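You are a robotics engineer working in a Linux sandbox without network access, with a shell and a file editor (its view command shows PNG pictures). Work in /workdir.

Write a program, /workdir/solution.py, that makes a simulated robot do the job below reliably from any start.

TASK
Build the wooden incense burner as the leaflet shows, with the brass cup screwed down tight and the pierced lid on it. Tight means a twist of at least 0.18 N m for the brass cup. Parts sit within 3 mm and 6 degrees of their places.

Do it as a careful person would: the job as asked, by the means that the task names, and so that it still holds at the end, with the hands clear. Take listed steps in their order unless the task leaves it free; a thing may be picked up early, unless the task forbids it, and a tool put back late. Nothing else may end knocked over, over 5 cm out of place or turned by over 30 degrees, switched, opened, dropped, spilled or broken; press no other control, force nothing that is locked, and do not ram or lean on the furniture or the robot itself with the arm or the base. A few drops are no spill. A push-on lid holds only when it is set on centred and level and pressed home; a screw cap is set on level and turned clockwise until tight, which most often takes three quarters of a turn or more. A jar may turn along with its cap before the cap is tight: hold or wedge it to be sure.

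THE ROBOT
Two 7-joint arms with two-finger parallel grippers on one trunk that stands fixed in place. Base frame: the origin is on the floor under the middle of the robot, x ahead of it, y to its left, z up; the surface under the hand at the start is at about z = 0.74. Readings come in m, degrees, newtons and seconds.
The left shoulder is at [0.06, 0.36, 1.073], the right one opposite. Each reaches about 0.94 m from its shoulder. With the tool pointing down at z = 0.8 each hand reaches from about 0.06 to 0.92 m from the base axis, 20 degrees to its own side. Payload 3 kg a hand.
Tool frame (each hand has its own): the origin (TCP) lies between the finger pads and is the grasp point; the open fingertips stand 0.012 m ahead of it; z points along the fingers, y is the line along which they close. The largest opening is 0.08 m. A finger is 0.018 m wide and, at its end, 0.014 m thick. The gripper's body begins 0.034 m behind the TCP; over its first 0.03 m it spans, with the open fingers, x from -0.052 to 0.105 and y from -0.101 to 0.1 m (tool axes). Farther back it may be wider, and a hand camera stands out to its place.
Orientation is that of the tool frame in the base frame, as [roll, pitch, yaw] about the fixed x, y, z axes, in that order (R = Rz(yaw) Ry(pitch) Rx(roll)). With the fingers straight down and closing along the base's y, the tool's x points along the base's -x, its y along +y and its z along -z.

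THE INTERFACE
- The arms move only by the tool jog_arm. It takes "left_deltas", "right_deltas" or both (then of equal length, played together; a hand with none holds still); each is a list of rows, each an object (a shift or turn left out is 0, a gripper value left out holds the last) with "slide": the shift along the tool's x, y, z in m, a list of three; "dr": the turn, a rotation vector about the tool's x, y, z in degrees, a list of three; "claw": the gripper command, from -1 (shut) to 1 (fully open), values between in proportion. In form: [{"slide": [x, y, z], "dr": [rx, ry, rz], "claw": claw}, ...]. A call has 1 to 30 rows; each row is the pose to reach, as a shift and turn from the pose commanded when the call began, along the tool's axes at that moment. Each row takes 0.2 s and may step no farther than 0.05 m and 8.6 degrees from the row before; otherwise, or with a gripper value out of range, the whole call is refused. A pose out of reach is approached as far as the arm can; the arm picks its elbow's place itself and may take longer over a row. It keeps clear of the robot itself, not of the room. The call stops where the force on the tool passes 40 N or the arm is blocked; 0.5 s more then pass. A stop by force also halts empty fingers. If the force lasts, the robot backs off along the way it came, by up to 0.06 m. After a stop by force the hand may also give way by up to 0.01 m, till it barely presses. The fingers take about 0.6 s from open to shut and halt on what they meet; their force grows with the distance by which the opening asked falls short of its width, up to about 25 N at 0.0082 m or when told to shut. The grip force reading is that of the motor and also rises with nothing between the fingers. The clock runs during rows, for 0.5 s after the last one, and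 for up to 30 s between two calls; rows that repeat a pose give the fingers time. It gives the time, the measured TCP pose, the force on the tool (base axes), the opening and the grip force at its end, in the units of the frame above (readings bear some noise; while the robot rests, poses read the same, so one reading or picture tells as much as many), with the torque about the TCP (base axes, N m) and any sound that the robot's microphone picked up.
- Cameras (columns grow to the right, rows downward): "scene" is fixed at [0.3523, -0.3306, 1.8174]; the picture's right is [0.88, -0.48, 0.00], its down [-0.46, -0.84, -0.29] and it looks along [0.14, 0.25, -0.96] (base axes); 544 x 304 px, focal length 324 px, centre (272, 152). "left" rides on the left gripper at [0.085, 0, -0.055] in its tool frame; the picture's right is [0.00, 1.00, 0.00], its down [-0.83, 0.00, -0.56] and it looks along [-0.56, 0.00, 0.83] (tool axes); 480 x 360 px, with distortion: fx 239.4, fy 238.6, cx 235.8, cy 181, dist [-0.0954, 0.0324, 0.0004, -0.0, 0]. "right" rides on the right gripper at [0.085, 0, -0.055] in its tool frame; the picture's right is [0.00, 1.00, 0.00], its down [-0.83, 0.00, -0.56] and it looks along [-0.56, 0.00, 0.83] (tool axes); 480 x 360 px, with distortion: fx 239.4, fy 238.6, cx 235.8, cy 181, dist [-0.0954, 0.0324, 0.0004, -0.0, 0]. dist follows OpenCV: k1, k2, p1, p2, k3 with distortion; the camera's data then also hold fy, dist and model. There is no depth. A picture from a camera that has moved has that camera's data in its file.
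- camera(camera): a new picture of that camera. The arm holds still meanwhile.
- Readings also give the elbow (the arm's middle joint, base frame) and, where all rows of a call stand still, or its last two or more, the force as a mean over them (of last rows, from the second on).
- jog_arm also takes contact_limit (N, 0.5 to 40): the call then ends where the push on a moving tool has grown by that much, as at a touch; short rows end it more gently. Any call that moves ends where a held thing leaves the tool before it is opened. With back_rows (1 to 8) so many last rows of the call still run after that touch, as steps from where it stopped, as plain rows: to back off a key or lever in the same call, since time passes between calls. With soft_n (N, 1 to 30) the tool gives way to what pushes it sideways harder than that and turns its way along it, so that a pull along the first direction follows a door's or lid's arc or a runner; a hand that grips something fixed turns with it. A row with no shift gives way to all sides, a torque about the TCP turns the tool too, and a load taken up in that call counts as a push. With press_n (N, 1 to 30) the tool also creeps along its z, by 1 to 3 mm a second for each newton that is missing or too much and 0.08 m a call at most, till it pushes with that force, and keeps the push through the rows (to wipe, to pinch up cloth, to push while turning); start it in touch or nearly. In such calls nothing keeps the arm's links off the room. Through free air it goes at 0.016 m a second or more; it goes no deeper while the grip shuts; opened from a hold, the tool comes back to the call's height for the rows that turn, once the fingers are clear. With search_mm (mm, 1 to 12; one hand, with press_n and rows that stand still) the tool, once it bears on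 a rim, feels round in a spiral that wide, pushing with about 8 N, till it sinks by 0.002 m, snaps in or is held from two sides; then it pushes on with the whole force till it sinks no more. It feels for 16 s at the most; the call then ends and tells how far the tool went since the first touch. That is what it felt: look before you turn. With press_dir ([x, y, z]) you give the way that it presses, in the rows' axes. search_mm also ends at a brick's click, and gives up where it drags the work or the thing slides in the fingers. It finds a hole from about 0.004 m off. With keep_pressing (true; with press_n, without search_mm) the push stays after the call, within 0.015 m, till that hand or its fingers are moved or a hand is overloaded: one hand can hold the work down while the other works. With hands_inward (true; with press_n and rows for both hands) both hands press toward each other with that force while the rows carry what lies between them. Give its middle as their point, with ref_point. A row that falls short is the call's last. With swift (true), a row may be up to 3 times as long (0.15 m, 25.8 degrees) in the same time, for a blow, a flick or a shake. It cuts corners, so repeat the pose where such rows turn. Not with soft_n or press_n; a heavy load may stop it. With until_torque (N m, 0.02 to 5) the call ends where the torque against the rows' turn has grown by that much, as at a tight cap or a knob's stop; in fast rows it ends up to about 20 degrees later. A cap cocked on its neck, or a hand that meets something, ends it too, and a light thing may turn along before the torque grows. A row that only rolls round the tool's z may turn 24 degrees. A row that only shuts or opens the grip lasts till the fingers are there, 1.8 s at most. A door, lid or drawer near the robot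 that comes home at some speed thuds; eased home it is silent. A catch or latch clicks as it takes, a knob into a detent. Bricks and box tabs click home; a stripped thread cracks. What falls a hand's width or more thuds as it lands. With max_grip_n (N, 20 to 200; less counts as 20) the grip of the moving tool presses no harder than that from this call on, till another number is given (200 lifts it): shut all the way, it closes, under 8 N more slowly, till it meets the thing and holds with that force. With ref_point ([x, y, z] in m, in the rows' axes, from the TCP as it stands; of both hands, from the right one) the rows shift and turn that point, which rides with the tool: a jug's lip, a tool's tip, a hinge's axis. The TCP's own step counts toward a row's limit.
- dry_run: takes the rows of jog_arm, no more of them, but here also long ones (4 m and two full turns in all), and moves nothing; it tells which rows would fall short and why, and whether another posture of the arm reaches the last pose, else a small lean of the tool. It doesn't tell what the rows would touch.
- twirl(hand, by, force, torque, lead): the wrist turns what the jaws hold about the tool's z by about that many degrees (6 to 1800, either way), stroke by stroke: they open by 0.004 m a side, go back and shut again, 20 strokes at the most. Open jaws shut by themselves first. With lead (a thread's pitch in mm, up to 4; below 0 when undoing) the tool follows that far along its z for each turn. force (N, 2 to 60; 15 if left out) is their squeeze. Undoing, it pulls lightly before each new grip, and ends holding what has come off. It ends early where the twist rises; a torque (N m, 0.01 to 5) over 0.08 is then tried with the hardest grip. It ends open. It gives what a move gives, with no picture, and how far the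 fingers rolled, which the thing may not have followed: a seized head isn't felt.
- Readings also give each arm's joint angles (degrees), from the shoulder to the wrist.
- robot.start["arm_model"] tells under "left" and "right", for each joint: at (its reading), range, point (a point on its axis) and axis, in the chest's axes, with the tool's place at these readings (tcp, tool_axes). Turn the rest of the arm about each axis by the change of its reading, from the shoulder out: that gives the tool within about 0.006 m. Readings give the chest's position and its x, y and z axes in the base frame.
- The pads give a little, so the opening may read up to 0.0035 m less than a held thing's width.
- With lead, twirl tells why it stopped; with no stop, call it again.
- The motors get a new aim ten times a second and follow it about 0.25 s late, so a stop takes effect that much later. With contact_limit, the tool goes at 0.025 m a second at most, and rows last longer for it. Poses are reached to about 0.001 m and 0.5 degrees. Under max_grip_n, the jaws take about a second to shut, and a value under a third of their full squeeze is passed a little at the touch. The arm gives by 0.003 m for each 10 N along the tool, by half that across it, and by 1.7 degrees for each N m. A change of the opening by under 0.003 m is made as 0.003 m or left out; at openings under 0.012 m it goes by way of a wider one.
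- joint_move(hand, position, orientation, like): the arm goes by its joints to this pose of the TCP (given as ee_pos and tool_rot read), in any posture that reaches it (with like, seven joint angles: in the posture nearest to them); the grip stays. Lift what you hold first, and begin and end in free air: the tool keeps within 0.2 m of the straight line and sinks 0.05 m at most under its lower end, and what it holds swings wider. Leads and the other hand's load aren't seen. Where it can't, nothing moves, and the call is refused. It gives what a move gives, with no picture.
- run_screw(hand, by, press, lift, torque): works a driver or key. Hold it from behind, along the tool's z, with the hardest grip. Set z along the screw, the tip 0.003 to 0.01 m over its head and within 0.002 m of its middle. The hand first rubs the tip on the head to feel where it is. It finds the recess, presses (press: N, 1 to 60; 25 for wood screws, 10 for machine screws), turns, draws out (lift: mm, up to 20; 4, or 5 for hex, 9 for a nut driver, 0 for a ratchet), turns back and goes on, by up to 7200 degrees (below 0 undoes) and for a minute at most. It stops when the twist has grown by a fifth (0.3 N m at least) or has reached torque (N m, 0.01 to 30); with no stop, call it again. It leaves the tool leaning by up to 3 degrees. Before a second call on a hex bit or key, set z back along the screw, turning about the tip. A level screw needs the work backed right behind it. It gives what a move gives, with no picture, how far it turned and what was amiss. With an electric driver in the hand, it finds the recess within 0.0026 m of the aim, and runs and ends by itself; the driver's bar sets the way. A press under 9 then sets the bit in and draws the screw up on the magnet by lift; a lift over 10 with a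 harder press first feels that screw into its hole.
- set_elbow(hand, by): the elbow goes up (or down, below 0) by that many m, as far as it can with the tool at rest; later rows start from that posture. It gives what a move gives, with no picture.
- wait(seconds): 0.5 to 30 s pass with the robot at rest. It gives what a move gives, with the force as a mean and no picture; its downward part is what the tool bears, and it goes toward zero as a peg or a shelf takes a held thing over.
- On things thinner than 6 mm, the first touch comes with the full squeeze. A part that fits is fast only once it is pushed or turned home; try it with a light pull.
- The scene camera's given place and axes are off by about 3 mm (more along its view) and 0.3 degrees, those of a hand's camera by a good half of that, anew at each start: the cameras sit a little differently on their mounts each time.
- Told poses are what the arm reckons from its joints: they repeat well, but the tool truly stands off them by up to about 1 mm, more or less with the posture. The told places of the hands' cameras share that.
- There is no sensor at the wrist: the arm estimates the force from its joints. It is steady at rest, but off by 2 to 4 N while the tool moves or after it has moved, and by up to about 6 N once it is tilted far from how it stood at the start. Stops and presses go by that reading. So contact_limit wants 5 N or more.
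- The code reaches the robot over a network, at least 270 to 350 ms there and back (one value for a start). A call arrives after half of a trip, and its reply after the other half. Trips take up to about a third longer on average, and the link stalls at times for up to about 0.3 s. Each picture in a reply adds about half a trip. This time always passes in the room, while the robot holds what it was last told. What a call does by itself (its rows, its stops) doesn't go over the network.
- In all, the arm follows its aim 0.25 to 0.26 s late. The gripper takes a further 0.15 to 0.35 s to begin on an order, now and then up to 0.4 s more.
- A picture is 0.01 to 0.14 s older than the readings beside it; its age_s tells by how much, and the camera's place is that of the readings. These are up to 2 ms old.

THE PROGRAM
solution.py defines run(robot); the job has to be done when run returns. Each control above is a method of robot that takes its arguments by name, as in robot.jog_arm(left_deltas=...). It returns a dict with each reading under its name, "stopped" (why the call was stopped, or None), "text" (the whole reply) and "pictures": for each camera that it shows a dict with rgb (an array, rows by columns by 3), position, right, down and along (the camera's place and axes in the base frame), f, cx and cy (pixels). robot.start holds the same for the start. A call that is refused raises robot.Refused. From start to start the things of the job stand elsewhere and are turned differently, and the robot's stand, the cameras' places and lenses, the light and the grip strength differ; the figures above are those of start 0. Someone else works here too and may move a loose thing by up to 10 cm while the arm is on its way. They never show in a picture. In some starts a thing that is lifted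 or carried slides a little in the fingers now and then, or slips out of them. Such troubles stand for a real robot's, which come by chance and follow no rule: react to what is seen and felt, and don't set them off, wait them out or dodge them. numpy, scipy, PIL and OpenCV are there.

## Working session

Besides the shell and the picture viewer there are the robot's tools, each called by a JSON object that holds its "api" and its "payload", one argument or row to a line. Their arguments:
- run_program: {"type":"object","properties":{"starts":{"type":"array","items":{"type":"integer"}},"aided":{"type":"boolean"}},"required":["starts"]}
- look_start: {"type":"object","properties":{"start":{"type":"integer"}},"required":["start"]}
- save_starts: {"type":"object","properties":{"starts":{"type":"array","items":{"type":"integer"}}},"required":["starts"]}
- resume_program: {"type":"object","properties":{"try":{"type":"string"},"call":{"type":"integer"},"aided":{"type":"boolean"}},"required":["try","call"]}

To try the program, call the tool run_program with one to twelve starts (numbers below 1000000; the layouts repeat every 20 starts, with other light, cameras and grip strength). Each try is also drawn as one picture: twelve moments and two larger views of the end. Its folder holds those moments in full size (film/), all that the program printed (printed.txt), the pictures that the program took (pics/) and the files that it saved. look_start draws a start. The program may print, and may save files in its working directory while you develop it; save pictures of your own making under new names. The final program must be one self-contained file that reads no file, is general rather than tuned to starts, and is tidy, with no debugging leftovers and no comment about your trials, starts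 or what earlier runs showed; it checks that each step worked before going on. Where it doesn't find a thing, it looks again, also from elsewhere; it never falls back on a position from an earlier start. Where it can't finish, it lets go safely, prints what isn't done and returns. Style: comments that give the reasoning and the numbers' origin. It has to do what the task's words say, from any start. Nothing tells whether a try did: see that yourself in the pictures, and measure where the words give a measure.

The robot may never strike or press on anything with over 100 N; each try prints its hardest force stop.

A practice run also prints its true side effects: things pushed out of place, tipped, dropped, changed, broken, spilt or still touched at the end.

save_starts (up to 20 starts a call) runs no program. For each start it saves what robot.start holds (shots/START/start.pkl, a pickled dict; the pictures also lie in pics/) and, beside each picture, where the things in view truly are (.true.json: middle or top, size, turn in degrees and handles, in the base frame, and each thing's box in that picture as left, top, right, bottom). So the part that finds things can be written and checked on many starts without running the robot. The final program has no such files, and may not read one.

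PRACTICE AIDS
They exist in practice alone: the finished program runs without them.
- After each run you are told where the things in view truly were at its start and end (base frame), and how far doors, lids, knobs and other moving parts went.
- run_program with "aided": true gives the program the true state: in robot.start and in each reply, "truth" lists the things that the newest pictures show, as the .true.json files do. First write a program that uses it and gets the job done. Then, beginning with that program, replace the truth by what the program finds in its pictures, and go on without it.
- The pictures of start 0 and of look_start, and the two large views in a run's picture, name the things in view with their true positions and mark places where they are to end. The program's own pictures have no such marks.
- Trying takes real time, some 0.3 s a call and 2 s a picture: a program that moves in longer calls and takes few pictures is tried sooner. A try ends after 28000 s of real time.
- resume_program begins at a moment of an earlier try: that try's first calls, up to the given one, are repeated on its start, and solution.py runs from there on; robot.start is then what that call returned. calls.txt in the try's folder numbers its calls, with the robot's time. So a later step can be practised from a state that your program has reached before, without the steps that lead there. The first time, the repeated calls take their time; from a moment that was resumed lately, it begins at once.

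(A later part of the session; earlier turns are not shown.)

```bash
cd /workdir && wc -l src/*.py && cat build.sh && cat src/a_shapes.py
```

```text
  262 src/a_shapes.py
  362 src/b_vision.py
  172 src/c_hands.py
  162 src/d_table.py
  573 src/e_build.py
 1531 total
#!/bin/bash
# build.sh [final]  : dev build has log.txt + pkl pictures; final strips #DEV lines
cd /workdir
if [ "$1" = final ]; then cat src/*.py | grep -v '#DEV$' > solution.py; else cat src/*.py devlog.py $1 > solution.py; fi
python -m py_compile solution.py && wc -l solution.py
"""Builds the wooden incense burner: four pillars, the crown, the screwed cup, the lid.

Every part is found by fitting the edges of a small 3-D model to a picture from a hand's
camera.  Just before two parts are joined, the held part and the burner are measured in
one and the same picture, so that errors of the arm and of the camera's mount drop out.
Lengths are in metres and angles in degrees unless a name or comment says otherwise.
"""
from collections import namedtuple
from functools import cached_property

import cv2
import numpy as np
from scipy.spatial import KDTree
from scipy.spatial.transform import Rotation

MM = 0.001
TABLE_Z = 0.74
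UP = np.array([0.0, 0.0, 1.0])


# ---------------------------------------------------------------- poses

def turn(axis, angle):
    return Rotation.from_rotvec(unit(axis) * angle, degrees=True).as_matrix()


def rotvec(matrix):
    return Rotation.from_matrix(matrix).as_rotvec(degrees=True)


def rotmat(vector):
    return Rotation.from_rotvec(vector, degrees=True).as_matrix()


def length(v):
    return np.linalg.norm(v, axis=-1)


def unit(v):
    v = np.asarray(v, float)
    return v / np.maximum(length(v), 1e-12)[..., None]


def wrap(angle, period=360.0):
    return (angle + period / 2) % period - period / 2


def bearing(v):
    return np.degrees(np.arctan2(v[1], v[0]))


def angle_between(a, b):
    return np.degrees(np.arctan2(length(np.cross(a, b)), np.dot(a, b)))


def swing(a, b):
    """The smallest rotation that takes direction a to direction b."""
    return turn(np.cross(a, b), angle_between(a, b))


class Pose:
    """A rigid placement; a @ b chains two of them, pose(points) places points."""

    def __init__(self, p=(0, 0, 0), R=None):
        self.p = np.array(p, float)
        self.R = np.eye(3) if R is None else R

    def __call__(self, points):
        return np.asarray(points, float) @ self.R.T + self.p

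    def __matmul__(self, other):
        return Pose(self(other.p), self.R @ other.R)

    def inverse(self):
        return Pose(-self.R.T @ self.p, self.R.T)

    def shifted(self, by):
        return Pose(self.p + by, self.R)

    def raised(self, by):
        return self.shifted(UP * by)

    def at_height(self, height):
        return self.raised(height - self.height)

    @property
    def height(self):
        return self.p[2] - TABLE_Z

    @property
    def axis(self):
        return self.R[:, 2]

    @property
    def yaw(self):
        return bearing(self.R[:, 1]) - 90

    @property
    def tilt(self):
        return angle_between(self.axis, UP)


def without_spin(pose, like):
    """A round part's pose, spun about its own axis so as to be as near to another as it gets."""
    return Pose(pose.p, swing(like.axis, pose.axis) @ like.R)


# ---------------------------------------------------------------- models of the parts

WOOD, BRASS, GREY, OTHER = 1, 2, 3, 4


class Shape:
    """A mesh of flat quads, with the edges between them that a picture can show."""

    def __init__(self, quads, stuff, edges, sides, sharp):
        self.quads, self.stuff = quads, stuff    # corners and material of each face
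        self.edges, self.sides = edges, sides    # ends of each edge, normals on its two sides
        self.sharp = sharp                       # edges that show inside the outline too
        self.normals = face_normals(quads)
        self.corners = np.unique(edges.reshape(-1, 3).round(6), axis=0)

    @cached_property
    def dots(self):
        """Points about 6 mm apart all along the edges."""
        start, end = self.edges.transpose(1, 0, 2)
        points = np.linspace(start, end, 35).reshape(-1, 3)
        return points[np.unique((points / (6 * MM)).round(), axis=0, return_index=True)[1]]

    def placed(self, pose):
        return Shape(pose(self.quads), self.stuff, pose(self.edges), self.sides @ pose.R.T,
                     self.sharp)

    def __add__(self, other):
        fields = ("quads", "stuff", "edges", "sides", "sharp")
        return Shape(*(np.concatenate([getattr(self, f), getattr(other, f)]) for f in fields))

    @property
    def middle(self):
        return (self.corners.min(0) + self.corners.max(0)) / 2

    def resting(self, xy, yaw, tilt):
        """Its pose on the table with its middle over xy, tipped by tilt toward yaw."""
        R = turn(UP, yaw) @ turn([0, 1, 0], tilt)
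        x, y, _ = R @ self.middle
        return Pose([xy[0] - x, xy[1] - y, TABLE_Z - (self.corners @ R[2]).min()], R)


def face_normals(quads):
    return unit(np.cross(quads[..., 2, :] - quads[..., 0, :], quads[..., 3, :] - quads[..., 1, :]))


def ring_of(count, radius, z):
    a = np.arange(count) * 2 * np.pi / count
    radius *= 1 + (np.pi / count) ** 2 / 6       # a polygon as wide as the circle on average
    return np.c_[radius * np.cos(a), radius * np.sin(a), np.full(count, z)]


def oblong(half_x, half_y, z, centre=0.0):
    signs = np.array([[1, -1], [1, 1], [-1, 1], [-1, -1]])
    return np.c_[signs * [half_x, half_y] + centre, np.full(4, z)]


def loft(rings, stuff, bend=63):
    """The surface through rings (mm, anticlockwise), listed up the outside and then inward.

    Where two faces meet at more than bend degrees, the edge between them counts as visible.
    """
    a = np.array(rings, float) * MM
    b = np.roll(a, -1, axis=1)
    quads = np.stack([a[:-1], b[:-1], b[1:], a[1:]], axis=2)
    n = face_normals(quads)

    def pairs(*couples):
        return np.concatenate([np.stack(c, axis=2).reshape(-1, 2, 3) for c in couples])

    edges = pairs((a[1:-1], b[1:-1]), (a[:-1], a[1:]))
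    sides = pairs((n[:-1], n[1:]), (n, np.roll(n, 1, axis=1)))
    sharp = (sides[:, 0] * sides[:, 1]).sum(1) < np.cos(np.radians(bend))
    quads = quads.reshape(-1, 4, 3)
    return Shape(quads, np.full(len(quads), stuff), edges, sides, sharp)


def closed(profile):
    return [(0, profile[0][1]), *profile, (0, profile[-1][1])]


def turned(profile, stuff=BRASS, bend=63):
    count = 32 if max(r for r, _ in profile) > 10 else 12
    return loft([ring_of(count, r, z) for r, z in closed(profile)], stuff, bend)


def squared(profile):
    return loft([oblong(half, half, z) for half, z in closed(profile)], WOOD)


def mouth(at):
    """The rim of a hole in a face that looks up."""
    a = ring_of(16, HOLE_RADIUS, 0) * MM + at
    edges = np.stack([a, np.roll(a, -1, axis=0)], axis=1)
    return Shape(np.zeros((0, 4, 3)), np.zeros(0, int), edges, np.tile(UP, (16, 2, 1)),
                 np.ones(16, bool))


# Profiles as (radius or half width, height) in mm, measured on close-up pictures of the
# parts.  A part's own origin is the middle of its underside.
FOOT_PROFILE = [(58, 0), (58, 11.7), (53.5, 11.7), (41.7, 34.3), (41.7, 56)]
ROD_PROFILE = [(2.7, 56), (2.7, 131)]
CROWN_PROFILE = [(41.8, 0), (41.8, 15.5), (53.2, 43.4), (46.8, 43.4), (36.2, 15.5)]
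HORN_PROFILE = [(6.9, 43.4, 46.3), (2.1, 61.5, 55.9)]        # third: offset along x and y
PILLAR_PROFILE = [(3, 0), (4, 1.8), (4, 10), (8.5, 10), (8.5, 13), (4.5, 17), (7.8, 28),
                  (7.8, 42), (4.5, 53), (8.5, 57), (8.5, 60), (4, 60), (4, 68.2), (3, 70)]
CUP_PROFILE = [(17.9, 0), (17.9, 3.4), (9.8, 7), (9.8, 14), (24.8, 21), (26.5, 28.3), (26.5, 52.7),
               (23.4, 52.7), (23.4, 24.2)]
LID_PROFILE = [(20, 0), (22.5, 8), (27.3, 8), (27.3, 9.3), (25, 12.5), (20.5, 20.7), (13.3, 28.7),
               (4, 32.8), (4, 36.7), (7.3, 38.3), (7.3, 48.1), (2.5, 53.7)]
HOLE_RADIUS = 4.4

# Where the parts belong in the foot's frame: the pillars' 10 mm pegs sink into the foot and
# the crown, the cup stands on the crown's floor and the lid's lip sinks into the cup.
PEG = 10 * MM
PILLAR_SEATS = [Pose(np.array([28 * x, 28 * y, 46]) * MM)
                for x, y in ((1, 1), (-1, 1), (-1, -1), (1, -1))]
SEATS = {"crown": Pose(UP * 106 * MM), "cup": Pose(UP * 121 * MM), "lid": Pose(UP * 166 * MM)}
RACK_SEATS = [Pose(np.array([x, 0, 16]) * MM) for x in (-69, -23, 23, 69)]
END_OVER_END = Pose(UP * 70 * MM, turn([1, 0, 0], 180))      # a pillar is the same both ways up


def make_shapes():
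    foot = squared(FOOT_PROFILE) + turned(ROD_PROFILE, OTHER)
    for seat in PILLAR_SEATS:
        foot += mouth(seat.raised(PEG).p)
    crown = squared(CROWN_PROFILE) + mouth(UP * CROWN_PROFILE[-1][1] * MM)
    (_, low, inner), (_, high, outer) = HORN_PROFILE
    horn = loft([oblong(half, half, z, centre) for half, z, centre in
                 [(0, low, inner), *HORN_PROFILE, (0, high, outer)]], BRASS)
    for yaw in (0, 90, 180, 270):
        crown += horn.placed(Pose(R=turn(UP, yaw)))
    rack = loft([oblong(100 * k, 30 * k, z) for k, z in closed([(1, 0), (1, 26)])], GREY)
    # The rack's pillars come and go, so its model only knows that they may hide something.
    ghost = turned(PILLAR_PROFILE, OTHER)
    ghost = Shape(ghost.quads, ghost.stuff, ghost.edges[:0], ghost.sides[:0], ghost.sharp[:0])
    full_rack = sum((ghost.placed(seat) for seat in RACK_SEATS), rack)
    return {"foot": foot, "crown": crown, "bare rack": rack, "rack": full_rack,
            "pillar": turned(PILLAR_PROFILE, bend=37),
            "cup": turned(CUP_PROFILE), "lid": turned(LID_PROFILE)}


SHAPES = make_shapes()


class Thing:
    """A shape at a pose; score tells how well the last picture agreed with it (0 to 1)."""

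    def __init__(self, shape, pose, score=0.0):
        self.shape, self.pose, self.score = shape, pose, score

    @property
    def middle(self):
        return self.pose(self.shape.middle)
```

```bash
cd /workdir && cat src/b_vision.py
```

```text
# ---------------------------------------------------------------- pictures

# A finger's side view as (outward from its pad's face, along the tool) in mm, in two convex
# pieces and about 1 mm too large; the fingers are 18 to 21 mm wide.
FINGER_PIECES = ([(-0.5, 9.7), (14.5, 9.7), (15.5, -7), (-0.5, -7)],
                 [(8, -6), (16, -5), (27, -24), (27, -36), (13, -36)])
# The pad's face toward the camera (x), its thickness, and its front and back end (z), in mm.
PAD = [8.75, 8.9, 9.0, -6.2]


def ramp(x, zero, one):
    return np.clip((x - zero) / (one - zero), 0, 1)


def sample(image, uv):
    uv = uv.astype(np.float32)
    flat = uv.reshape(len(uv), -1, 2)
    values = cv2.remap(image, flat[..., 0], flat[..., 1], cv2.INTER_CUBIC,
                       borderMode=cv2.BORDER_REPLICATE)
    return values.reshape(uv.shape[:-1] + image.shape[2:])


class View:
    """One picture with its camera; tool and opening tell where the fingers hide it."""

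    def __init__(self, picture, tool=None, opening=0.0, mount_error=(0, 0, 0)):
        axes = np.array([picture["right"], picture["down"], picture["along"]], float).T
        self.pose = Pose(picture["position"], Rotation.from_matrix(axes).as_matrix())
        self.focal = np.array([picture["f"], picture.get("fy", picture["f"])])
        self.centre = np.array([picture["cx"], picture["cy"]])
        self.dist = np.array(picture.get("dist", np.zeros(5)), float)
        self.rgb = np.asarray(picture["rgb"], np.float32)
        self.size = np.array(self.rgb.shape[1::-1])
        self.tool, self.opening = tool, opening
        self.free = np.ones(self.rgb.shape[:2], np.uint8)
        if tool is not None:
            self.pose = self.pose.shifted(tool.R @ mount_error)
            self._mask_fingers()
        self._read_colours()

    def _mask_fingers(self):
        for side in (-1, 1):
            for piece in FINGER_PIECES:
                points = [(x * MM, side * (self.opening / 2 + y * MM), z * MM)
                          for y, z in piece for x in (-10.5, 10.5)]
                outline = cv2.convexHull(self.project(self.tool(points)).astype(np.float32))
                cv2.fillConvexPoly(self.free, outline.round().astype(np.int32), 0)
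        self.free = cv2.erode(self.free, np.ones((3, 3), np.uint8))

    def _read_colours(self):
        """The green paint of the table serves as the reference for cast and brightness."""
        smooth = cv2.GaussianBlur(self.rgb, (0, 0), 1.0)
        r, g, b = smooth.transpose(2, 0, 1)
        paint = (g > 1.12 * r) & (g > 1.2 * b) & (g > 35) & (self.free > 0)
        usual = np.array([80, 110, 66], np.float32)
        gain = usual / np.median(smooth[paint], axis=0) if paint.mean() > 0.02 else usual / usual
        hue, sat, val = cv2.split(cv2.cvtColor(smooth * gain, cv2.COLOR_RGB2HSV))
        hue = wrap(hue)
        lit = ramp(val, 12, 24)
        self.paint = ramp(hue, 62, 78) * ramp(hue, 170, 150) * ramp(sat, 0.15, 0.25) * lit
        self.white = ramp(sat, 0.3, 0.22) * ramp(val, 110, 135)
        wood = ramp(hue, -5, 5) * ramp(hue, 38, 29) * ramp(sat, 0.2, 0.3) * lit
        yellow = ramp(hue, 26, 34) * ramp(hue, 80, 66) * lit
        brass = yellow * ramp(sat, 0.5, 0.62)
        gleam = yellow * ramp(sat, 0.08, 0.15) * ramp(val, 110, 135)
        brass = np.maximum(brass, gleam * cv2.dilate(brass, np.ones((9, 9))))
        grey = ramp(sat, 0.32, 0.22) * ramp(val, 165, 135) * ramp(val, 25, 40)
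        # The wood carries brass trim, brass mirrors the wood, and pillars stand on the rack.
        self.likeness = {WOOD: np.minimum(wood + 0.8 * brass, 1),
                         BRASS: np.minimum(brass + 0.4 * wood, 1),
                         GREY: np.minimum(grey + 0.5 * brass, 1)}
        # Edges are sought in brightness and two colour differences, because brass in the
        # shade is no darker than the paint.  The root evens out contrast in dark corners.
        r, g, b = np.sqrt(cv2.GaussianBlur(self.rgb, (0, 0), 0.6) * gain + 8).transpose(2, 0, 1)
        self.tones = cv2.merge([0.3 * r + 0.59 * g + 0.11 * b, r - g, 0.35 * (r + g) - 0.7 * b])

    def project(self, points):
        c = (np.asarray(points, float) - self.pose.p) @ self.pose.R
        x, y = (np.clip(c[..., k] / np.maximum(c[..., 2], 1e-3), -9, 9) for k in (0, 1))
        k1, k2, p1, p2, k3 = self.dist
        rr = np.minimum(x * x + y * y, 2.5)      # the lens formula only holds inside the picture
        scale = 1 + rr * (k1 + rr * (k2 + rr * k3))
        u = x * scale + 2 * p1 * x * y + p2 * (rr + 2 * x * x)
        v = y * scale + p1 * (rr + 2 * y * y) + 2 * p2 * x * y
        return np.stack([u, v], axis=-1) * self.focal + self.centre

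    def shows(self, uv):
        inside = ((uv > 2) & (uv < self.size - 3)).all(-1)
        u, v = np.moveaxis(np.clip(uv.round(), 0, self.size - 1).astype(int), -1, 0)
        return inside & (self.free[v, u] > 0)

    def share_of(self, thing):
        return self.shows(self.project(thing.pose(thing.shape.dots))).mean()

    def front_faces(self, things):
        """Corners (from the camera), normals, materials and owners of the faces turned to it."""
        found = []
        for index, thing in enumerate(things):
            quads = thing.pose(thing.shape.quads) - self.pose.p
            normals = thing.shape.normals @ thing.pose.R.T
            keep = ((quads[:, 0] * normals).sum(1) < 0) & ((quads @ self.pose.axis).min(1) > 0.01)
            found.append((quads[keep], normals[keep], thing.shape.stuff[keep],
                          np.full(keep.sum(), index)))
        return [np.concatenate(column) for column in zip(*found)]

    def hidden(self, points, things):
        quads, normals, _, _ = self.front_faces(things)
        rays = points - self.pose.p
        rays = (rays - 1.5 * MM * unit(rays)).astype(np.float32)     # no edge hides itself
        behind = rays @ normals.T.astype(np.float32) < (quads[:, 0] * normals).sum(1)
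        for k in range(4):
            wall = unit(np.cross(quads[:, k - 1], quads[:, k])).astype(np.float32)
            behind &= rays @ wall.T <= 1e-7
        return behind.any(1)

    def outline(self, thing, others=(), spacing=3.0):
        """Points along the visible edges of a thing, with the edges' normals in the picture."""
        shape = thing.shape
        to_eye = thing.pose.inverse()(self.pose.p) - shape.edges.mean(1)
        front = (shape.sides * to_eye[:, None]).sum(2) > 0
        ends = thing.pose(shape.edges[(front.sum(1) == 1) | (shape.sharp & front.all(1))])
        uv = self.project(ends)
        spans = np.minimum(length(uv[:, 1] - uv[:, 0]), 300) + 1e-9
        total = np.cumsum(spans)
        along = np.arange(0.5, total[-1], max(spacing, total[-1] / 900))
        k = np.searchsorted(total, along)
        way = ends[k, 1] - ends[k, 0]
        points = ends[k, 1] - way * ((total[k] - along) / spans[k])[:, None]
        keep = self.shows(self.project(points))
        keep[keep] = ~self.hidden(points[keep], [thing, *others])
        return points[keep], self.across(points[keep], way[keep])

    def across(self, points, ways):
        tangent = unit(self.project(points + 0.1 * MM * unit(ways)) - self.project(points))
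        return tangent[:, ::-1] * [1, -1]

    def edges_near(self, uv, normals, reach):
        """The four clearest edges along each normal: offsets in pixels and weights (0 to 1)."""
        offsets = np.arange(-reach - 1, reach + 1.25, 0.5)
        tangents = normals[:, ::-1] * [-1, 1]
        line = uv[:, None] + normals[:, None] * offsets[:, None]
        strips = [sample(self.tones, line + k * tangents[:, None]) for k in (-1.3, 0, 1.3)]
        tones = sum(strips) / 3
        slope = length(tones[:, 2:] - tones[:, :-2])
        skew = length(strips[2] - strips[0])[:, 2:-2] / 2.6      # edges that run another way
        before, peak, after = slope[:, :-2], slope[:, 1:-1], slope[:, 2:]
        height = np.where((peak > before) & (peak >= after), peak - 1.5 * skew, 0)
        place = offsets[2:-2] + 0.25 * (after - before) / np.maximum(2 * peak - before - after, 1e-6)
        best = np.argsort(-height, axis=1)[:, :4]
        height = np.take_along_axis(height, best, 1)
        place = np.where(height > 0, np.take_along_axis(place, best, 1), 0)
        return place, ramp(height, 0.1, 0.55)    # grain and wood figure stay below 0.15


# ---------------------------------------------------------------- fitting models to pictures

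def settle(residuals, weights, jacobian, prior, drift, reach):
    """Least squares in which each model point picks its own edge, ever more strictly.

    prior is the expected size of each unknown, drift how far they have gone already.
    """
    step = np.zeros(jacobian.shape[1])
    stiffness = 1 / np.asarray(prior, float) ** 2
    for width in np.geomspace(reach / 2, max(reach / 6, 0.6), 8):
        miss = residuals - (jacobian @ step)[:, None]
        belief = weights * np.exp(-0.5 * (miss / width) ** 2)
        belief /= belief.sum(1, keepdims=True) + 0.25
        trust = 0.3 / width ** 2                 # neighbouring points err together
        normal = trust * (jacobian.T * belief.sum(1)) @ jacobian + np.diag(stiffness)
        pull = trust * jacobian.T @ (belief * miss).sum(1) - stiffness * (drift + step)
        step += np.linalg.solve(normal, pull)
    return step


# How freely a fit may move a thing: mm along and degrees about x, y, z.
ON_TABLE = (30, 30, 0.3, 0.01, 0.01, 30)
PROPPED = (30, 30, 5, 10, 10, 30)                # a fallen part may lean on something
MEASURED = (10, 10, 2, 0.15, 0.15, 10)           # height and tilt soak up the camera's errors
SEATED = (5, 5, 1, 0.7, 0.7, 2)
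# In the tool's axes; a held part can only slide and swing along the pads.
HELD_FAST = (1, 0.7, 0.7, 0.1, 0.1, 0.1)
HELD_SLID = (3, 1, 12, 0.1, 0.1, 0.1)
HELD_SWUNG = (8, 1, 12, 2, 12, 2)
# How far each round of a fit looks for edges, in pixels; close up, 20 are about 10 mm.
WIDE = (20, 10, 5, 2)
FOUND = 0.45         # right fits score 0.55 to 0.9, a model on the wrong spot rarely over 0.4


def fit(view, thing, freedom, others=(), reaches=(8, 4, 2), frame=None):
    """Moves a thing until its edges lie on the picture's; frame gives the axes of freedom."""
    frame = frame or Pose(thing.middle)
    thing = Thing(thing.shape, thing.pose)
    drift = np.zeros(6)
    for reach in reaches:
        points, normals = view.outline(thing, others, 2.0 if reach < 4 else 3.5)
        if len(points) < 12:
            return thing
        uv = view.project(points)
        motions = [axis * MM for axis in frame.R.T]
        motions += [np.radians(np.cross(axis, points - frame.p)) for axis in frame.R.T]
        jacobian = np.stack([((view.project(points + 0.1 * m) - uv) * normals).sum(1) * 10
                             for m in motions], axis=1)
        residuals, weights = view.edges_near(uv, normals, reach)
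        step = settle(residuals, weights, jacobian, freedom, drift, reach)
        drift += step
        shift = frame.R @ step[:3] * MM
        thing.pose = Pose(frame.p + shift, rotmat(frame.R @ step[3:])) @ thing.pose.shifted(-frame.p)
        frame = frame.shifted(shift)
    miss = np.abs(residuals - (jacobian @ step)[:, None])
    thing.score = (ramp(weights, 0.05, 0.45) * ramp(miss, 1.5, 0.7)).max(1).mean()
    return thing


def mount_error(view):
    """How far the camera sits off its told place (tool axes), from where it shows the pads.

    The open pads are black, so the right offset has dark just inside four of their edges.
    """
    x, thick, front, back = PAD
    points, outward = [], []
    for side in (-1, 1):
        inner, outer = side * (view.opening / MM / 2 + np.array([0, thick]))
        for a, b, out in (((x, outer, front), (x, outer, back), (0, side, 0)),
                          ((x, outer, back), (-x, outer, back), (0, side, 0)),
                          ((x, inner, front), (x, outer, front), UP),
                          ((-x, inner, back), (-x, outer, back), -UP)):
            points += list(np.linspace(a, b, 12)[2:-2])
            outward += [out] * 8
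    grid = np.mgrid[-8:9, -8:9, -8:9].reshape(3, -1).T
    brightness = view.tones[..., 0].copy()
    best = np.zeros(3)
    for step in (1.0, 0.2):
        trials = best + step * grid
        dark, light = (sample(brightness, view.project(view.tool(
            (points + gap * np.array(outward) - trials[:, None]) * MM))) for gap in (-0.5, 0.5))
        best = trials[np.tanh((light - dark) / 3).sum(1).argmax()]
    return best * MM


def fringe(mask):
    gap = cv2.distanceTransform((mask == 0).astype(np.uint8), cv2.DIST_L2, 3)
    return (gap > 1.5) & (gap < 6)


def silhouettes(view, things):
    """A picture of the first thing's materials, with OTHER for the rest and for the fingers."""
    quads, _, stuff, owner = view.front_faces(things)
    corners = (view.project(quads + view.pose.p) * 16).round().astype(np.int32)
    canvas = np.zeros(view.free.shape, np.uint8)
    for k in np.argsort(-length(quads).max(1)):
        cv2.fillConvexPoly(canvas, corners[k], OTHER if owner[k] else int(stuff[k]), shift=4)
    canvas[view.free == 0] = OTHER
    return canvas


def colour_agreement(view, thing, others):
    """Near 1 if the thing's pixels show its materials and the pixels round it don't."""
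    canvas = silhouettes(view, [thing, *others])
    own = (canvas > 0) & (canvas < OTHER)
    if own.sum() < 40:
        return 0.0
    inside = sum(view.likeness[kind][canvas == kind].sum() for kind in view.likeness) / own.sum()
    outside = (view.likeness[thing.shape.stuff[0]] * (canvas == 0))[fringe(own)].mean()
    return float(ramp(inside, 0.3, 0.8) * ramp(outside, 0.8, 0.1))


def measure(view, thing, freedom, others=(), reaches=(8, 4, 2)):
    """A fit whose score also counts the colours and how much of the thing is in the picture."""
    thing = fit(view, thing, freedom, others, reaches)
    if thing.score:
        thing.score *= colour_agreement(view, thing, others) * ramp(view.share_of(thing), 0.1, 0.4)
    return thing


def measure_held(view, shape, grip, others):
    """A part between the fingers, which was last seen at grip (its pose in the tool's frame)."""
    def fitted(freedom, reaches, drop=0):
        start = Thing(shape, (view.tool @ grip).raised(-drop * MM))
        return fit(view, start, freedom, others, reaches, view.tool)

    # A picture tells a small, shiny part's lean only to 3 degrees, whereas it stood exactly
    # upright when it was gripped: it takes a much better fit to believe that it has swung.
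    doubt = 0.12 if shape.stuff[0] == BRASS else -0.02
    guesses = [(fitted(HELD_FAST, (4, 2)), 0)]
    guesses += [(fitted(HELD_SLID, (12, 5, 2), drop), 0.03) for drop in range(-12, 25, 6)]
    guesses += [(fitted(HELD_SWUNG, (14, 8, 4, 2), drop), doubt) for drop in (0, 8, 16)]
    log('hyp', *[round(float(max(g[0].score for g in guesses[i:j])), 2) for i, j in ((0, 1), (1, 8), (8, 11))])  #DEV
    return max(guesses, key=lambda guess: guess[0].score - guess[1])[0]


# ---------------------------------------------------------------- searching a whole picture

# The part of the table that either hand reaches, as a grid of 5 mm cells.
CELL = 5 * MM
GRID = np.stack(np.meshgrid(np.arange(0.15, 0.95, CELL), np.arange(-0.7, 0.7, CELL), [TABLE_Z],
                            indexing="ij"), axis=-1)[:, :, 0]


def from_above(view, image, height=0.0):
    uv = view.project(GRID + UP * height)
    return sample(image, uv) * view.shows(uv)


def blobs(view, image, height, width):
    """Places on the table where a patch of about that width stands out in image."""
    plan = from_above(view, image, height)
    sigma = width / CELL / 3
    contrast = cv2.GaussianBlur(plan, (0, 0), sigma) - cv2.GaussianBlur(plan, (0, 0), 2.5 * sigma)
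    near_paint = cv2.GaussianBlur(from_above(view, view.paint, height), (0, 0), 2.5 * sigma) > 0.1
    peaks = near_paint & (contrast > 0.12) & (contrast == cv2.dilate(contrast, np.ones((9, 9))))
    return GRID[peaks][np.argsort(-contrast[peaks])][:, :2]


def convex_mask(view, shape, pose):
    hull = cv2.convexHull(view.project(pose(shape.corners)).astype(np.float32))
    return cv2.fillConvexPoly(np.zeros_like(view.free), (hull * 16).astype(np.int32), 1, shift=4)


def cover_blob(view, evidence, shape, xy, yaw, tilt):
    """Slides and turns a resting shape until it covers as much of its colour as it can."""
    def worth(q):
        mask = convex_mask(view, shape, shape.resting(q[:2], q[2], tilt))
        return cv2.mean(evidence, mask)[0] * cv2.countNonZero(mask)

    place = np.array([*xy, yaw])
    best = worth(place)
    for size in (12, 12, 12, 6, 6, 3, 3, 1.5, 1.5):
        for step in np.diag([MM, MM, 1]) * size:
            for trial in (place + step, place - step):
                value = worth(trial)
                if value > best:
                    best, place = value, trial
    return best, shape.resting(place[:2], place[2], tilt)


def detect(view, shape, width, attitudes, others=()):
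    """Every place where the shape may rest on the table in one of the attitudes (yaw, tilt)."""
    likeness = view.likeness[shape.stuff[0]]
    unexplained = view.free
    if others:
        unexplained = cv2.dilate(silhouettes(view, others), np.ones((5, 5), np.uint8)) == 0
    evidence = (likeness - 0.45) * unexplained
    found = []
    for xy in blobs(view, likeness * unexplained, min(shape.dots[:, 2].mean(), width / 2), width)[:5]:
        covers = [cover_blob(view, evidence, shape, xy, yaw, tilt) for yaw, tilt in attitudes]
        for worth, pose in sorted(covers, key=lambda cover: -cover[0])[:3]:
            # Green paint round it tells a real part from those printed on the leaflet.
            mask = convex_mask(view, shape, pose)
            around = fringe(mask) & (unexplained > 0)
            on_paint = view.paint[around].sum() / max(around.sum(), 1)
            if worth > 0 and on_paint > 0.25:
                rough = Thing(shape, pose)
                found += [measure(view, start, MEASURED, others, (4, 2))
                          for start in (rough, fit(view, rough, ON_TABLE, others, (12, 6)))]
                # On a pillar 10 pixels wide, gleams outshine the edges: its colour has to do.
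                if width < 0.04 and length(pose.p - view.pose.p) < 0.48:
                    agreement = (colour_agreement(view, rough, others) * ramp(on_paint, 0.4, 0.7)
                                 * ramp(unexplained[mask > 0].mean(), 0.3, 0.6))
                    found.append(Thing(shape, pose, FOUND + 0.2 * (agreement - 0.65)))
    return sorted(found, key=lambda thing: -thing.score)
```

```bash
cd /workdir && cat src/c_hands.py src/d_table.py
```

```text
# ---------------------------------------------------------------- the hands

class Setback(Exception):
    """A step didn't work out; it is begun again, with a fresh look and a fresh grip."""


class Moved(Setback):
    """A thing isn't where it was seen last; what the hand holds is still held well."""


DOWN = np.diag([-1.0, 1.0, -1.0])
HIGH = 0.30          # TCP height at which the hand passes over the 0.265 m leaflet
WRIST_BACK = 0.207   # from the TCP to the wrist joint, as the arm's model gives it
TOUCH_N = 12         # the force reading jumps by up to 6 N where a move turns back


def hand_pose(p, yaw, lean=(0, 0, 0)):
    """Fingers down with the camera behind them, then leant (a rotation vector) and yawed."""
    return Pose(p, turn(UP, yaw) @ rotmat(lean) @ DOWN)


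def yaw_and_lean(pose):
    yaw = Pose(R=swing(pose.axis, -UP) @ pose.R).yaw
    return yaw, rotvec(turn(UP, -yaw) @ pose.R @ DOWN)


def hand_boxes(opening):
    """Lower and upper corners, in the tool's frame, of boxes round the half of a hand at +y."""
    y = opening / MM / 2
    return np.array([[(-9, y, -8), (9, y + 15, 12)],             # fingertip
                     [(-10.5, y + 8, -22), (10.5, y + 24, -8)],  # finger
                     [(-10.5, y + 8, -36), (10.5, y + 27, -22)],
                     [(-32, 0, -110), (32, 101, -34)],           # palm
                     [(-52, 0, -260), (52, 50, -45)],            # wrist and its plug
                     [(0, 0, -90), (105, 30, -40)]]) * MM        # camera


def clearance(tool, opening, points):
    """The smallest gap between a hand and the points or the table."""
    low, high = hand_boxes(opening).transpose(1, 0, 2)
    local = tool.inverse()(points[length(points - tool.p) < 0.3])[:, None]
    local[..., 1] = abs(local[..., 1])
    beyond = np.maximum(low - local, local - high)
    gaps = length(np.maximum(beyond, 0)) + np.minimum(beyond.max(-1), 0)
    x, y, z = tool.R[2]
    heights = tool.height + np.minimum(low * [x, -abs(y), z], high * [x, -abs(y), z]).sum(1)
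    # The wrist joint is 0.06 m in radius and lies 0.088 m off the tool's axis.
    wrist = tool.height - WRIST_BACK * z - 0.088 * np.hypot(x, y) - 0.06
    return min(gaps.min(initial=1), heights.min(), wrist)


class Hand:
    def __init__(self, robot, name):
        self.robot, self.name, self.reply = robot, name, robot.start
        self.side = 1 if name == "left" else -1
        self.shoulder = np.add(self.reply["chest position"],
                               self.reply["arm_model"][name]["point"][0])
        self.aim, self.samples = self.pose, 1
        self.mount_errors = []
        self.view_of(self.reply["pictures"][name])

    def reading(self, key):
        return self.reply[f"{self.name}_{key}"]

    @property
    def pose(self):
        angles = self.reading("tool_rot")
        return Pose(self.reading("ee_pos"), Rotation.from_euler("xyz", angles, True).as_matrix())

    @property
    def width(self):
        return self.reading("grip_width")

    def view_of(self, picture):
        if not self.mount_errors or (self.width > 0.078 and self.pose.height > 0.25):
            self.mount_errors.append(mount_error(View(picture, self.pose, self.width)))
        return View(picture, self.pose, self.width, np.median(self.mount_errors, axis=0))

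    def look(self):
        return self.view_of(self.robot.camera(camera=self.name)["pictures"][self.name])

    def stretch(self, pose):
        return length((pose.p - self.shoulder)[:2])

    def middle_yaw(self, pose):
        """The yaw at which the last joint is in the middle of its range of +-164 degrees."""
        return bearing(pose.p - self.shoulder) - 45 * self.side

    def wrist_turn(self, pose):
        return wrap(yaw_and_lean(pose)[0] - self.middle_yaw(pose))

    def path(self, start, goal, step):
        """A straight way on which the wrist turns through its middle, never past its stop."""
        a, b = (np.r_[pose.p, self.middle_yaw(pose) + self.wrist_turn(pose), yaw_and_lean(pose)[1]]
                for pose in (start, goal))
        angle = abs(b[3] - a[3]) + length(b[4:] - a[4:])
        count = int(max(length(b[:3] - a[:3]) / step, angle / 8)) + 1
        return [hand_pose(q[:3], q[3], q[4:]) for q in np.linspace(a, b, count + 1)[1:]]

    def rows(self, poses, opening=None):
        claw = {} if opening is None else {"claw": opening / 0.04 - 1}
        steps = [self.aim.inverse() @ pose for pose in poses]
        return {f"{self.name}_deltas": [{"slide": step.p.round(6).tolist(),
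                                         "dr": rotvec(step.R).round(4).tolist(), **claw}
                                        for step in steps]}

    def play(self, poses, opening=None, **options):
        """Runs through the poses; tells why it was stopped, or None."""
        for first in range(0, len(poses), 20):       # no call turns by more than half a circle
            part = poses[first:first + 20]
            try:
                self.reply = self.robot.jog_arm(**self.rows(part, opening), **options)
            except self.robot.Refused as refusal:
                raise Setback(f"a move was refused ({refusal})") from refusal
            self.aim, stopped = part[-1], self.reply["stopped"]
            if stopped:
                break
        self.follow_aim(bool(stopped) or "press_n" in options)
        if stopped and "left the tool" in stopped:
            raise Setback("the part slipped out of the fingers")
        return stopped

    def follow_aim(self, loaded):
        """Rows count from the commanded pose, which isn't told: average the readings for it."""
        miss = self.aim.inverse() @ self.pose
        self.samples = 0 if loaded or length(miss.p) > 4 * MM else self.samples + 1
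        share = 1 / np.clip(self.samples, 1, 6)
        self.aim = self.aim @ Pose(share * miss.p, rotmat(share * rotvec(miss.R)))

    def go(self, goal, opening=None, step=0.04, **options):
        """A move through free air, which has to arrive."""
        stopped = self.play(self.path(self.aim, goal, step), opening, **options)
        if stopped or length(self.pose.p - goal.p) > 15 * MM:
            raise Setback(f"the {self.name} hand didn't get through ({stopped or 'out of reach'})")

    def creep(self, goal):
        self.go(goal, step=5 * MM, contact_limit=TOUCH_N)

    def feel(self, goal, limit=TOUCH_N):
        """Goes on at 10 mm a second until it touches; tells whether it did."""
        return bool(self.play(self.path(self.aim, goal, 2 * MM), contact_limit=limit))

    def grip(self, opening):
        self.play([self.aim], opening)

    def rise(self, height, aside=(0, 0, 0)):
        """20 mm slowly, as a peg may have to leave its hole; then aside at 45 degrees, and up."""
        start = self.aim
        if height > start.height + 5 * MM:
            clear = start.at_height(min(height, start.height + 20 * MM))
            away = clear.shifted(aside).raised(length(aside))
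            if self.play(self.path(start, clear, 5 * MM) + self.path(clear, away, 0.02)
                         + self.path(away, away.at_height(height), 0.03)):
                raise Setback(f"the {self.name} hand is caught")

    def travel(self, goal, opening=None):
        self.rise(min(goal.height, 0.24))            # above the finished burner, 0.219 m high
        self.go(goal, opening)

    def reaches(self, *goals):
        poses = [self.aim.at_height(max(self.aim.height, goals[0].height))]
        for goal in goals:
            poses += self.path(poses[-1], goal, 0.04)[::-4][::-1]
        return "every row is in reach" in self.robot.dry_run(**self.rows(poses[:30]))["text"]

    def park(self):
        """Beside the work, out of the other arm's way."""
        goal = hand_pose([0.42, 0.5 * self.side, TABLE_Z + HIGH], 0)
        if length(self.pose.p - goal.p) > 0.02:
            self.travel(goal)


# ---------------------------------------------------------------- what stands on the table

# The width of each thing's patch of colour, and the yaws from which a search for it sets out.
SEARCHES = {"burner": (0.11, (0, 30, 60)), "crown": (0.11, (0, 30, 60)),
            "rack": (0.1, (0, 45, 90, 135)), "cup": (0.05, (0,)), "lid": (0.05, (0,)),
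            "pillar": (0.03, ())}
# The tilts at which a part that has fallen can come to rest.
TUMBLED = {"pillar": (0, 90), "cup": (71, 90), "lid": (117,)}
LYING = 40           # a part that is tilted by more than this doesn't stand


class Table:
    """The things last seen on the table, by name; "burner" is the foot and all that is on it."""

    def __init__(self):
        self.shapes = {name: SHAPES.get(name, SHAPES["foot"]) for name in SEARCHES}
        self.things = {}
        self.last_seen = {}      # also holds the things that have since been lost from sight
        self.racked = []         # the pillars that stand in the rack
        self.tumbled = set()     # names of parts that may have fallen
        self.white = np.zeros(GRID.shape[:2], bool)
        self.paint = np.zeros(GRID.shape[:2], bool)

    def others(self, name):
        return [thing for other, thing in self.things.items() if other != name]

    def update(self, view, wanted=None, held=()):
        """Takes in a picture.  The wanted thing is forgotten unless this picture shows it."""
        self.white |= from_above(view, view.white) > 0.5
        self.paint |= from_above(view, view.paint) > 0.5
        things = {}
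        # Things of one size and colour compete for a place; the large may hide the small.
        for rivals in (("burner", "crown", "rack"), ("cup", "lid"), ("pillar",)):
            screens = [*held, *things.values()]
            claims = [(name, thing) for name in rivals if name in self.shapes
                      for thing in self.candidates(view, name, name == wanted, screens)]
            for name, thing in sorted(claims, key=lambda claim: -claim[1].score):
                taken = any(length((thing.middle - things[other].middle)[:2])
                            < 0.3 * (SEARCHES[name][0] + SEARCHES[other][0])
                            for other in things if other in rivals)
                if thing.score > FOUND and name not in things and not taken:
                    things[name] = thing
        # From afar some pillars are missed, so they are only counted anew for a reason.
        rack, before = things.get("rack"), self.things.get("rack")
        if not rack:
            self.racked = []
        elif wanted == "rack" or not self.racked or length(rack.middle - before.middle) > 8 * MM:
            self.racked = pillars_in(view, rack, held)
        self.things = things
        self.last_seen.update(things)

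    def candidates(self, view, name, wanted, screens):
        width, yaws = SEARCHES[name]
        attitudes = [(yaw, 0) for yaw in yaws]
        if name in self.tumbled:
            attitudes += [(yaw, tilt) for tilt in TUMBLED.get(name, ())
                          for yaw in range(0, 360 if tilt else 1, 45)]
        found = detect(view, self.shapes[name], width, attitudes, screens)
        if name == "burner" and name in self.last_seen:
            found = [self.right_way_round(view, thing, screens) for thing in found[:3]]
        old = self.things.get(name)
        if old:
            screens = [*screens, *self.others(name)]
            found.append(measure(view, grounded(self.shapes[name], old.pose), MEASURED, screens, WIDE))
            in_sight = (view.share_of(old) > 0.95 and length(old.middle - view.pose.p) < 0.42
                        and not (screens and view.hidden(old.middle[None], screens)[0]))
            if not (wanted or in_sight):
                found.append(old)
            if name == "pillar":         # should there be two strays, keep to one of them
                return [thing for thing in found if thing.score > FOUND
                        and length(thing.middle - old.middle) < 0.03] or found
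        return found

    def right_way_round(self, view, burner, screens):
        """Of the square foot's four turns: where its pillars show, or else nearest the last."""
        turns = [measure(view, Thing(burner.shape, burner.pose @ Pose(R=turn(UP, angle))),
                         MEASURED, screens, (4, 2)) for angle in (0, 90, 180, 270)]
        yaw = self.last_seen["burner"].pose.yaw
        return max(turns, key=lambda thing: thing.score - abs(wrap(thing.pose.yaw - yaw)) / 2000)

    def refit(self, view, name, others=()):
        """Measures a thing close up that may have turned on the spot; None if it isn't there."""
        old = grounded(self.shapes[name], self.things[name].pose)
        for angle in (0, -12, -24, 12, -36, 24, -48, 36):
            start = Thing(old.shape, old.pose @ Pose(R=turn(UP, angle)))
            seen = measure(view, start, MEASURED, others, WIDE)
            if seen.score > FOUND:
                self.things[name] = self.last_seen[name] = seen
                return seen
        return None

    def close_up(self, view, name, thing):
        """Measures a loose part just before it is gripped."""
        if thing in self.racked:
            start = Thing(thing.shape, levelled(thing.pose).at_height(RACK_SEATS[0].p[2]))
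            screens = [Thing(SHAPES["bare rack"], self.things["rack"].pose)]
        else:
            start, screens = grounded(thing.shape, thing.pose), self.others(name)
        seen = measure(view, start, ON_TABLE, screens, WIDE)
        if start.pose.tilt > LYING:
            propped = measure(view, start, PROPPED, screens, WIDE)
            if propped.score > seen.score + 0.08:
                seen = propped
        if name != "crown":
            seen.pose = without_spin(seen.pose, start.pose)
        return seen

    def remove(self, part):
        def stays(thing):
            return length(thing.middle - part.middle) > 0.02

        self.things = {name: thing for name, thing in self.things.items() if stays(thing)}
        self.racked = list(filter(stays, self.racked))

    def add_to_burner(self, name, seat):
        self.shapes["burner"] += SHAPES[name].placed(seat)
        self.things["burner"].shape = self.shapes["burner"]

    def leaflet(self):
        """Points on its face: it rises from the front of the white patch, leaning back 30 degrees."""
        sheet = cv2.morphologyEx((self.white & ~self.paint).astype(np.uint8), cv2.MORPH_OPEN,
                                 np.ones((2, 5), np.uint8))
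        columns = np.flatnonzero(sheet.any(0))
        edge = GRID[sheet.argmax(0)[columns], columns]
        return np.concatenate([edge + [0.55 * h, 0, h] for h in np.arange(0, 0.27, 0.02)])

    def obstacles(self, without=None):
        things = self.others("rack") + self.racked
        if "rack" in self.things:
            things.append(Thing(SHAPES["bare rack"], self.things["rack"].pose))
        return np.concatenate([self.leaflet()] + [thing.pose(thing.shape.dots)
                                                  for thing in things if thing is not without])

    def free_spots(self):
        """Places on the paint, 40 mm apart, with nothing else within 0.11 m."""
        bare = cv2.blur(self.paint.astype(np.float32), (31, 31)) > 0.75
        spots = GRID[::8, ::8][bare[::8, ::8]]
        return spots[KDTree(self.obstacles()[:, :2]).query(spots[:, :2])[0] > 0.11]


def levelled(pose):
    """Exactly upright or exactly lying, if it is nearly so."""
    for tilt, axis in ((0, UP), (90, unit(pose.axis * [1, 1, 0]))):
        if abs(pose.tilt - tilt) < 3:
            return Pose(pose.p, swing(pose.axis, axis) @ pose.R)
    return pose


def grounded(shape, pose):
    """The thing set exactly on the table, so that errors don't add up from fit to fit."""
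    pose = levelled(pose)
    return Thing(shape, pose.raised(TABLE_Z - pose(shape.corners)[:, 2].min()))


def pillars_in(view, rack, held):
    block = Thing(SHAPES["bare rack"], rack.pose)
    places = [Thing(SHAPES["pillar"], rack.pose @ seat) for seat in RACK_SEATS]
    found = [measure(view, place, SEATED, [block, *held, *(p for p in places if p is not place)])
             for place in places]
    return [pillar for pillar in found if pillar.score > FOUND]
```

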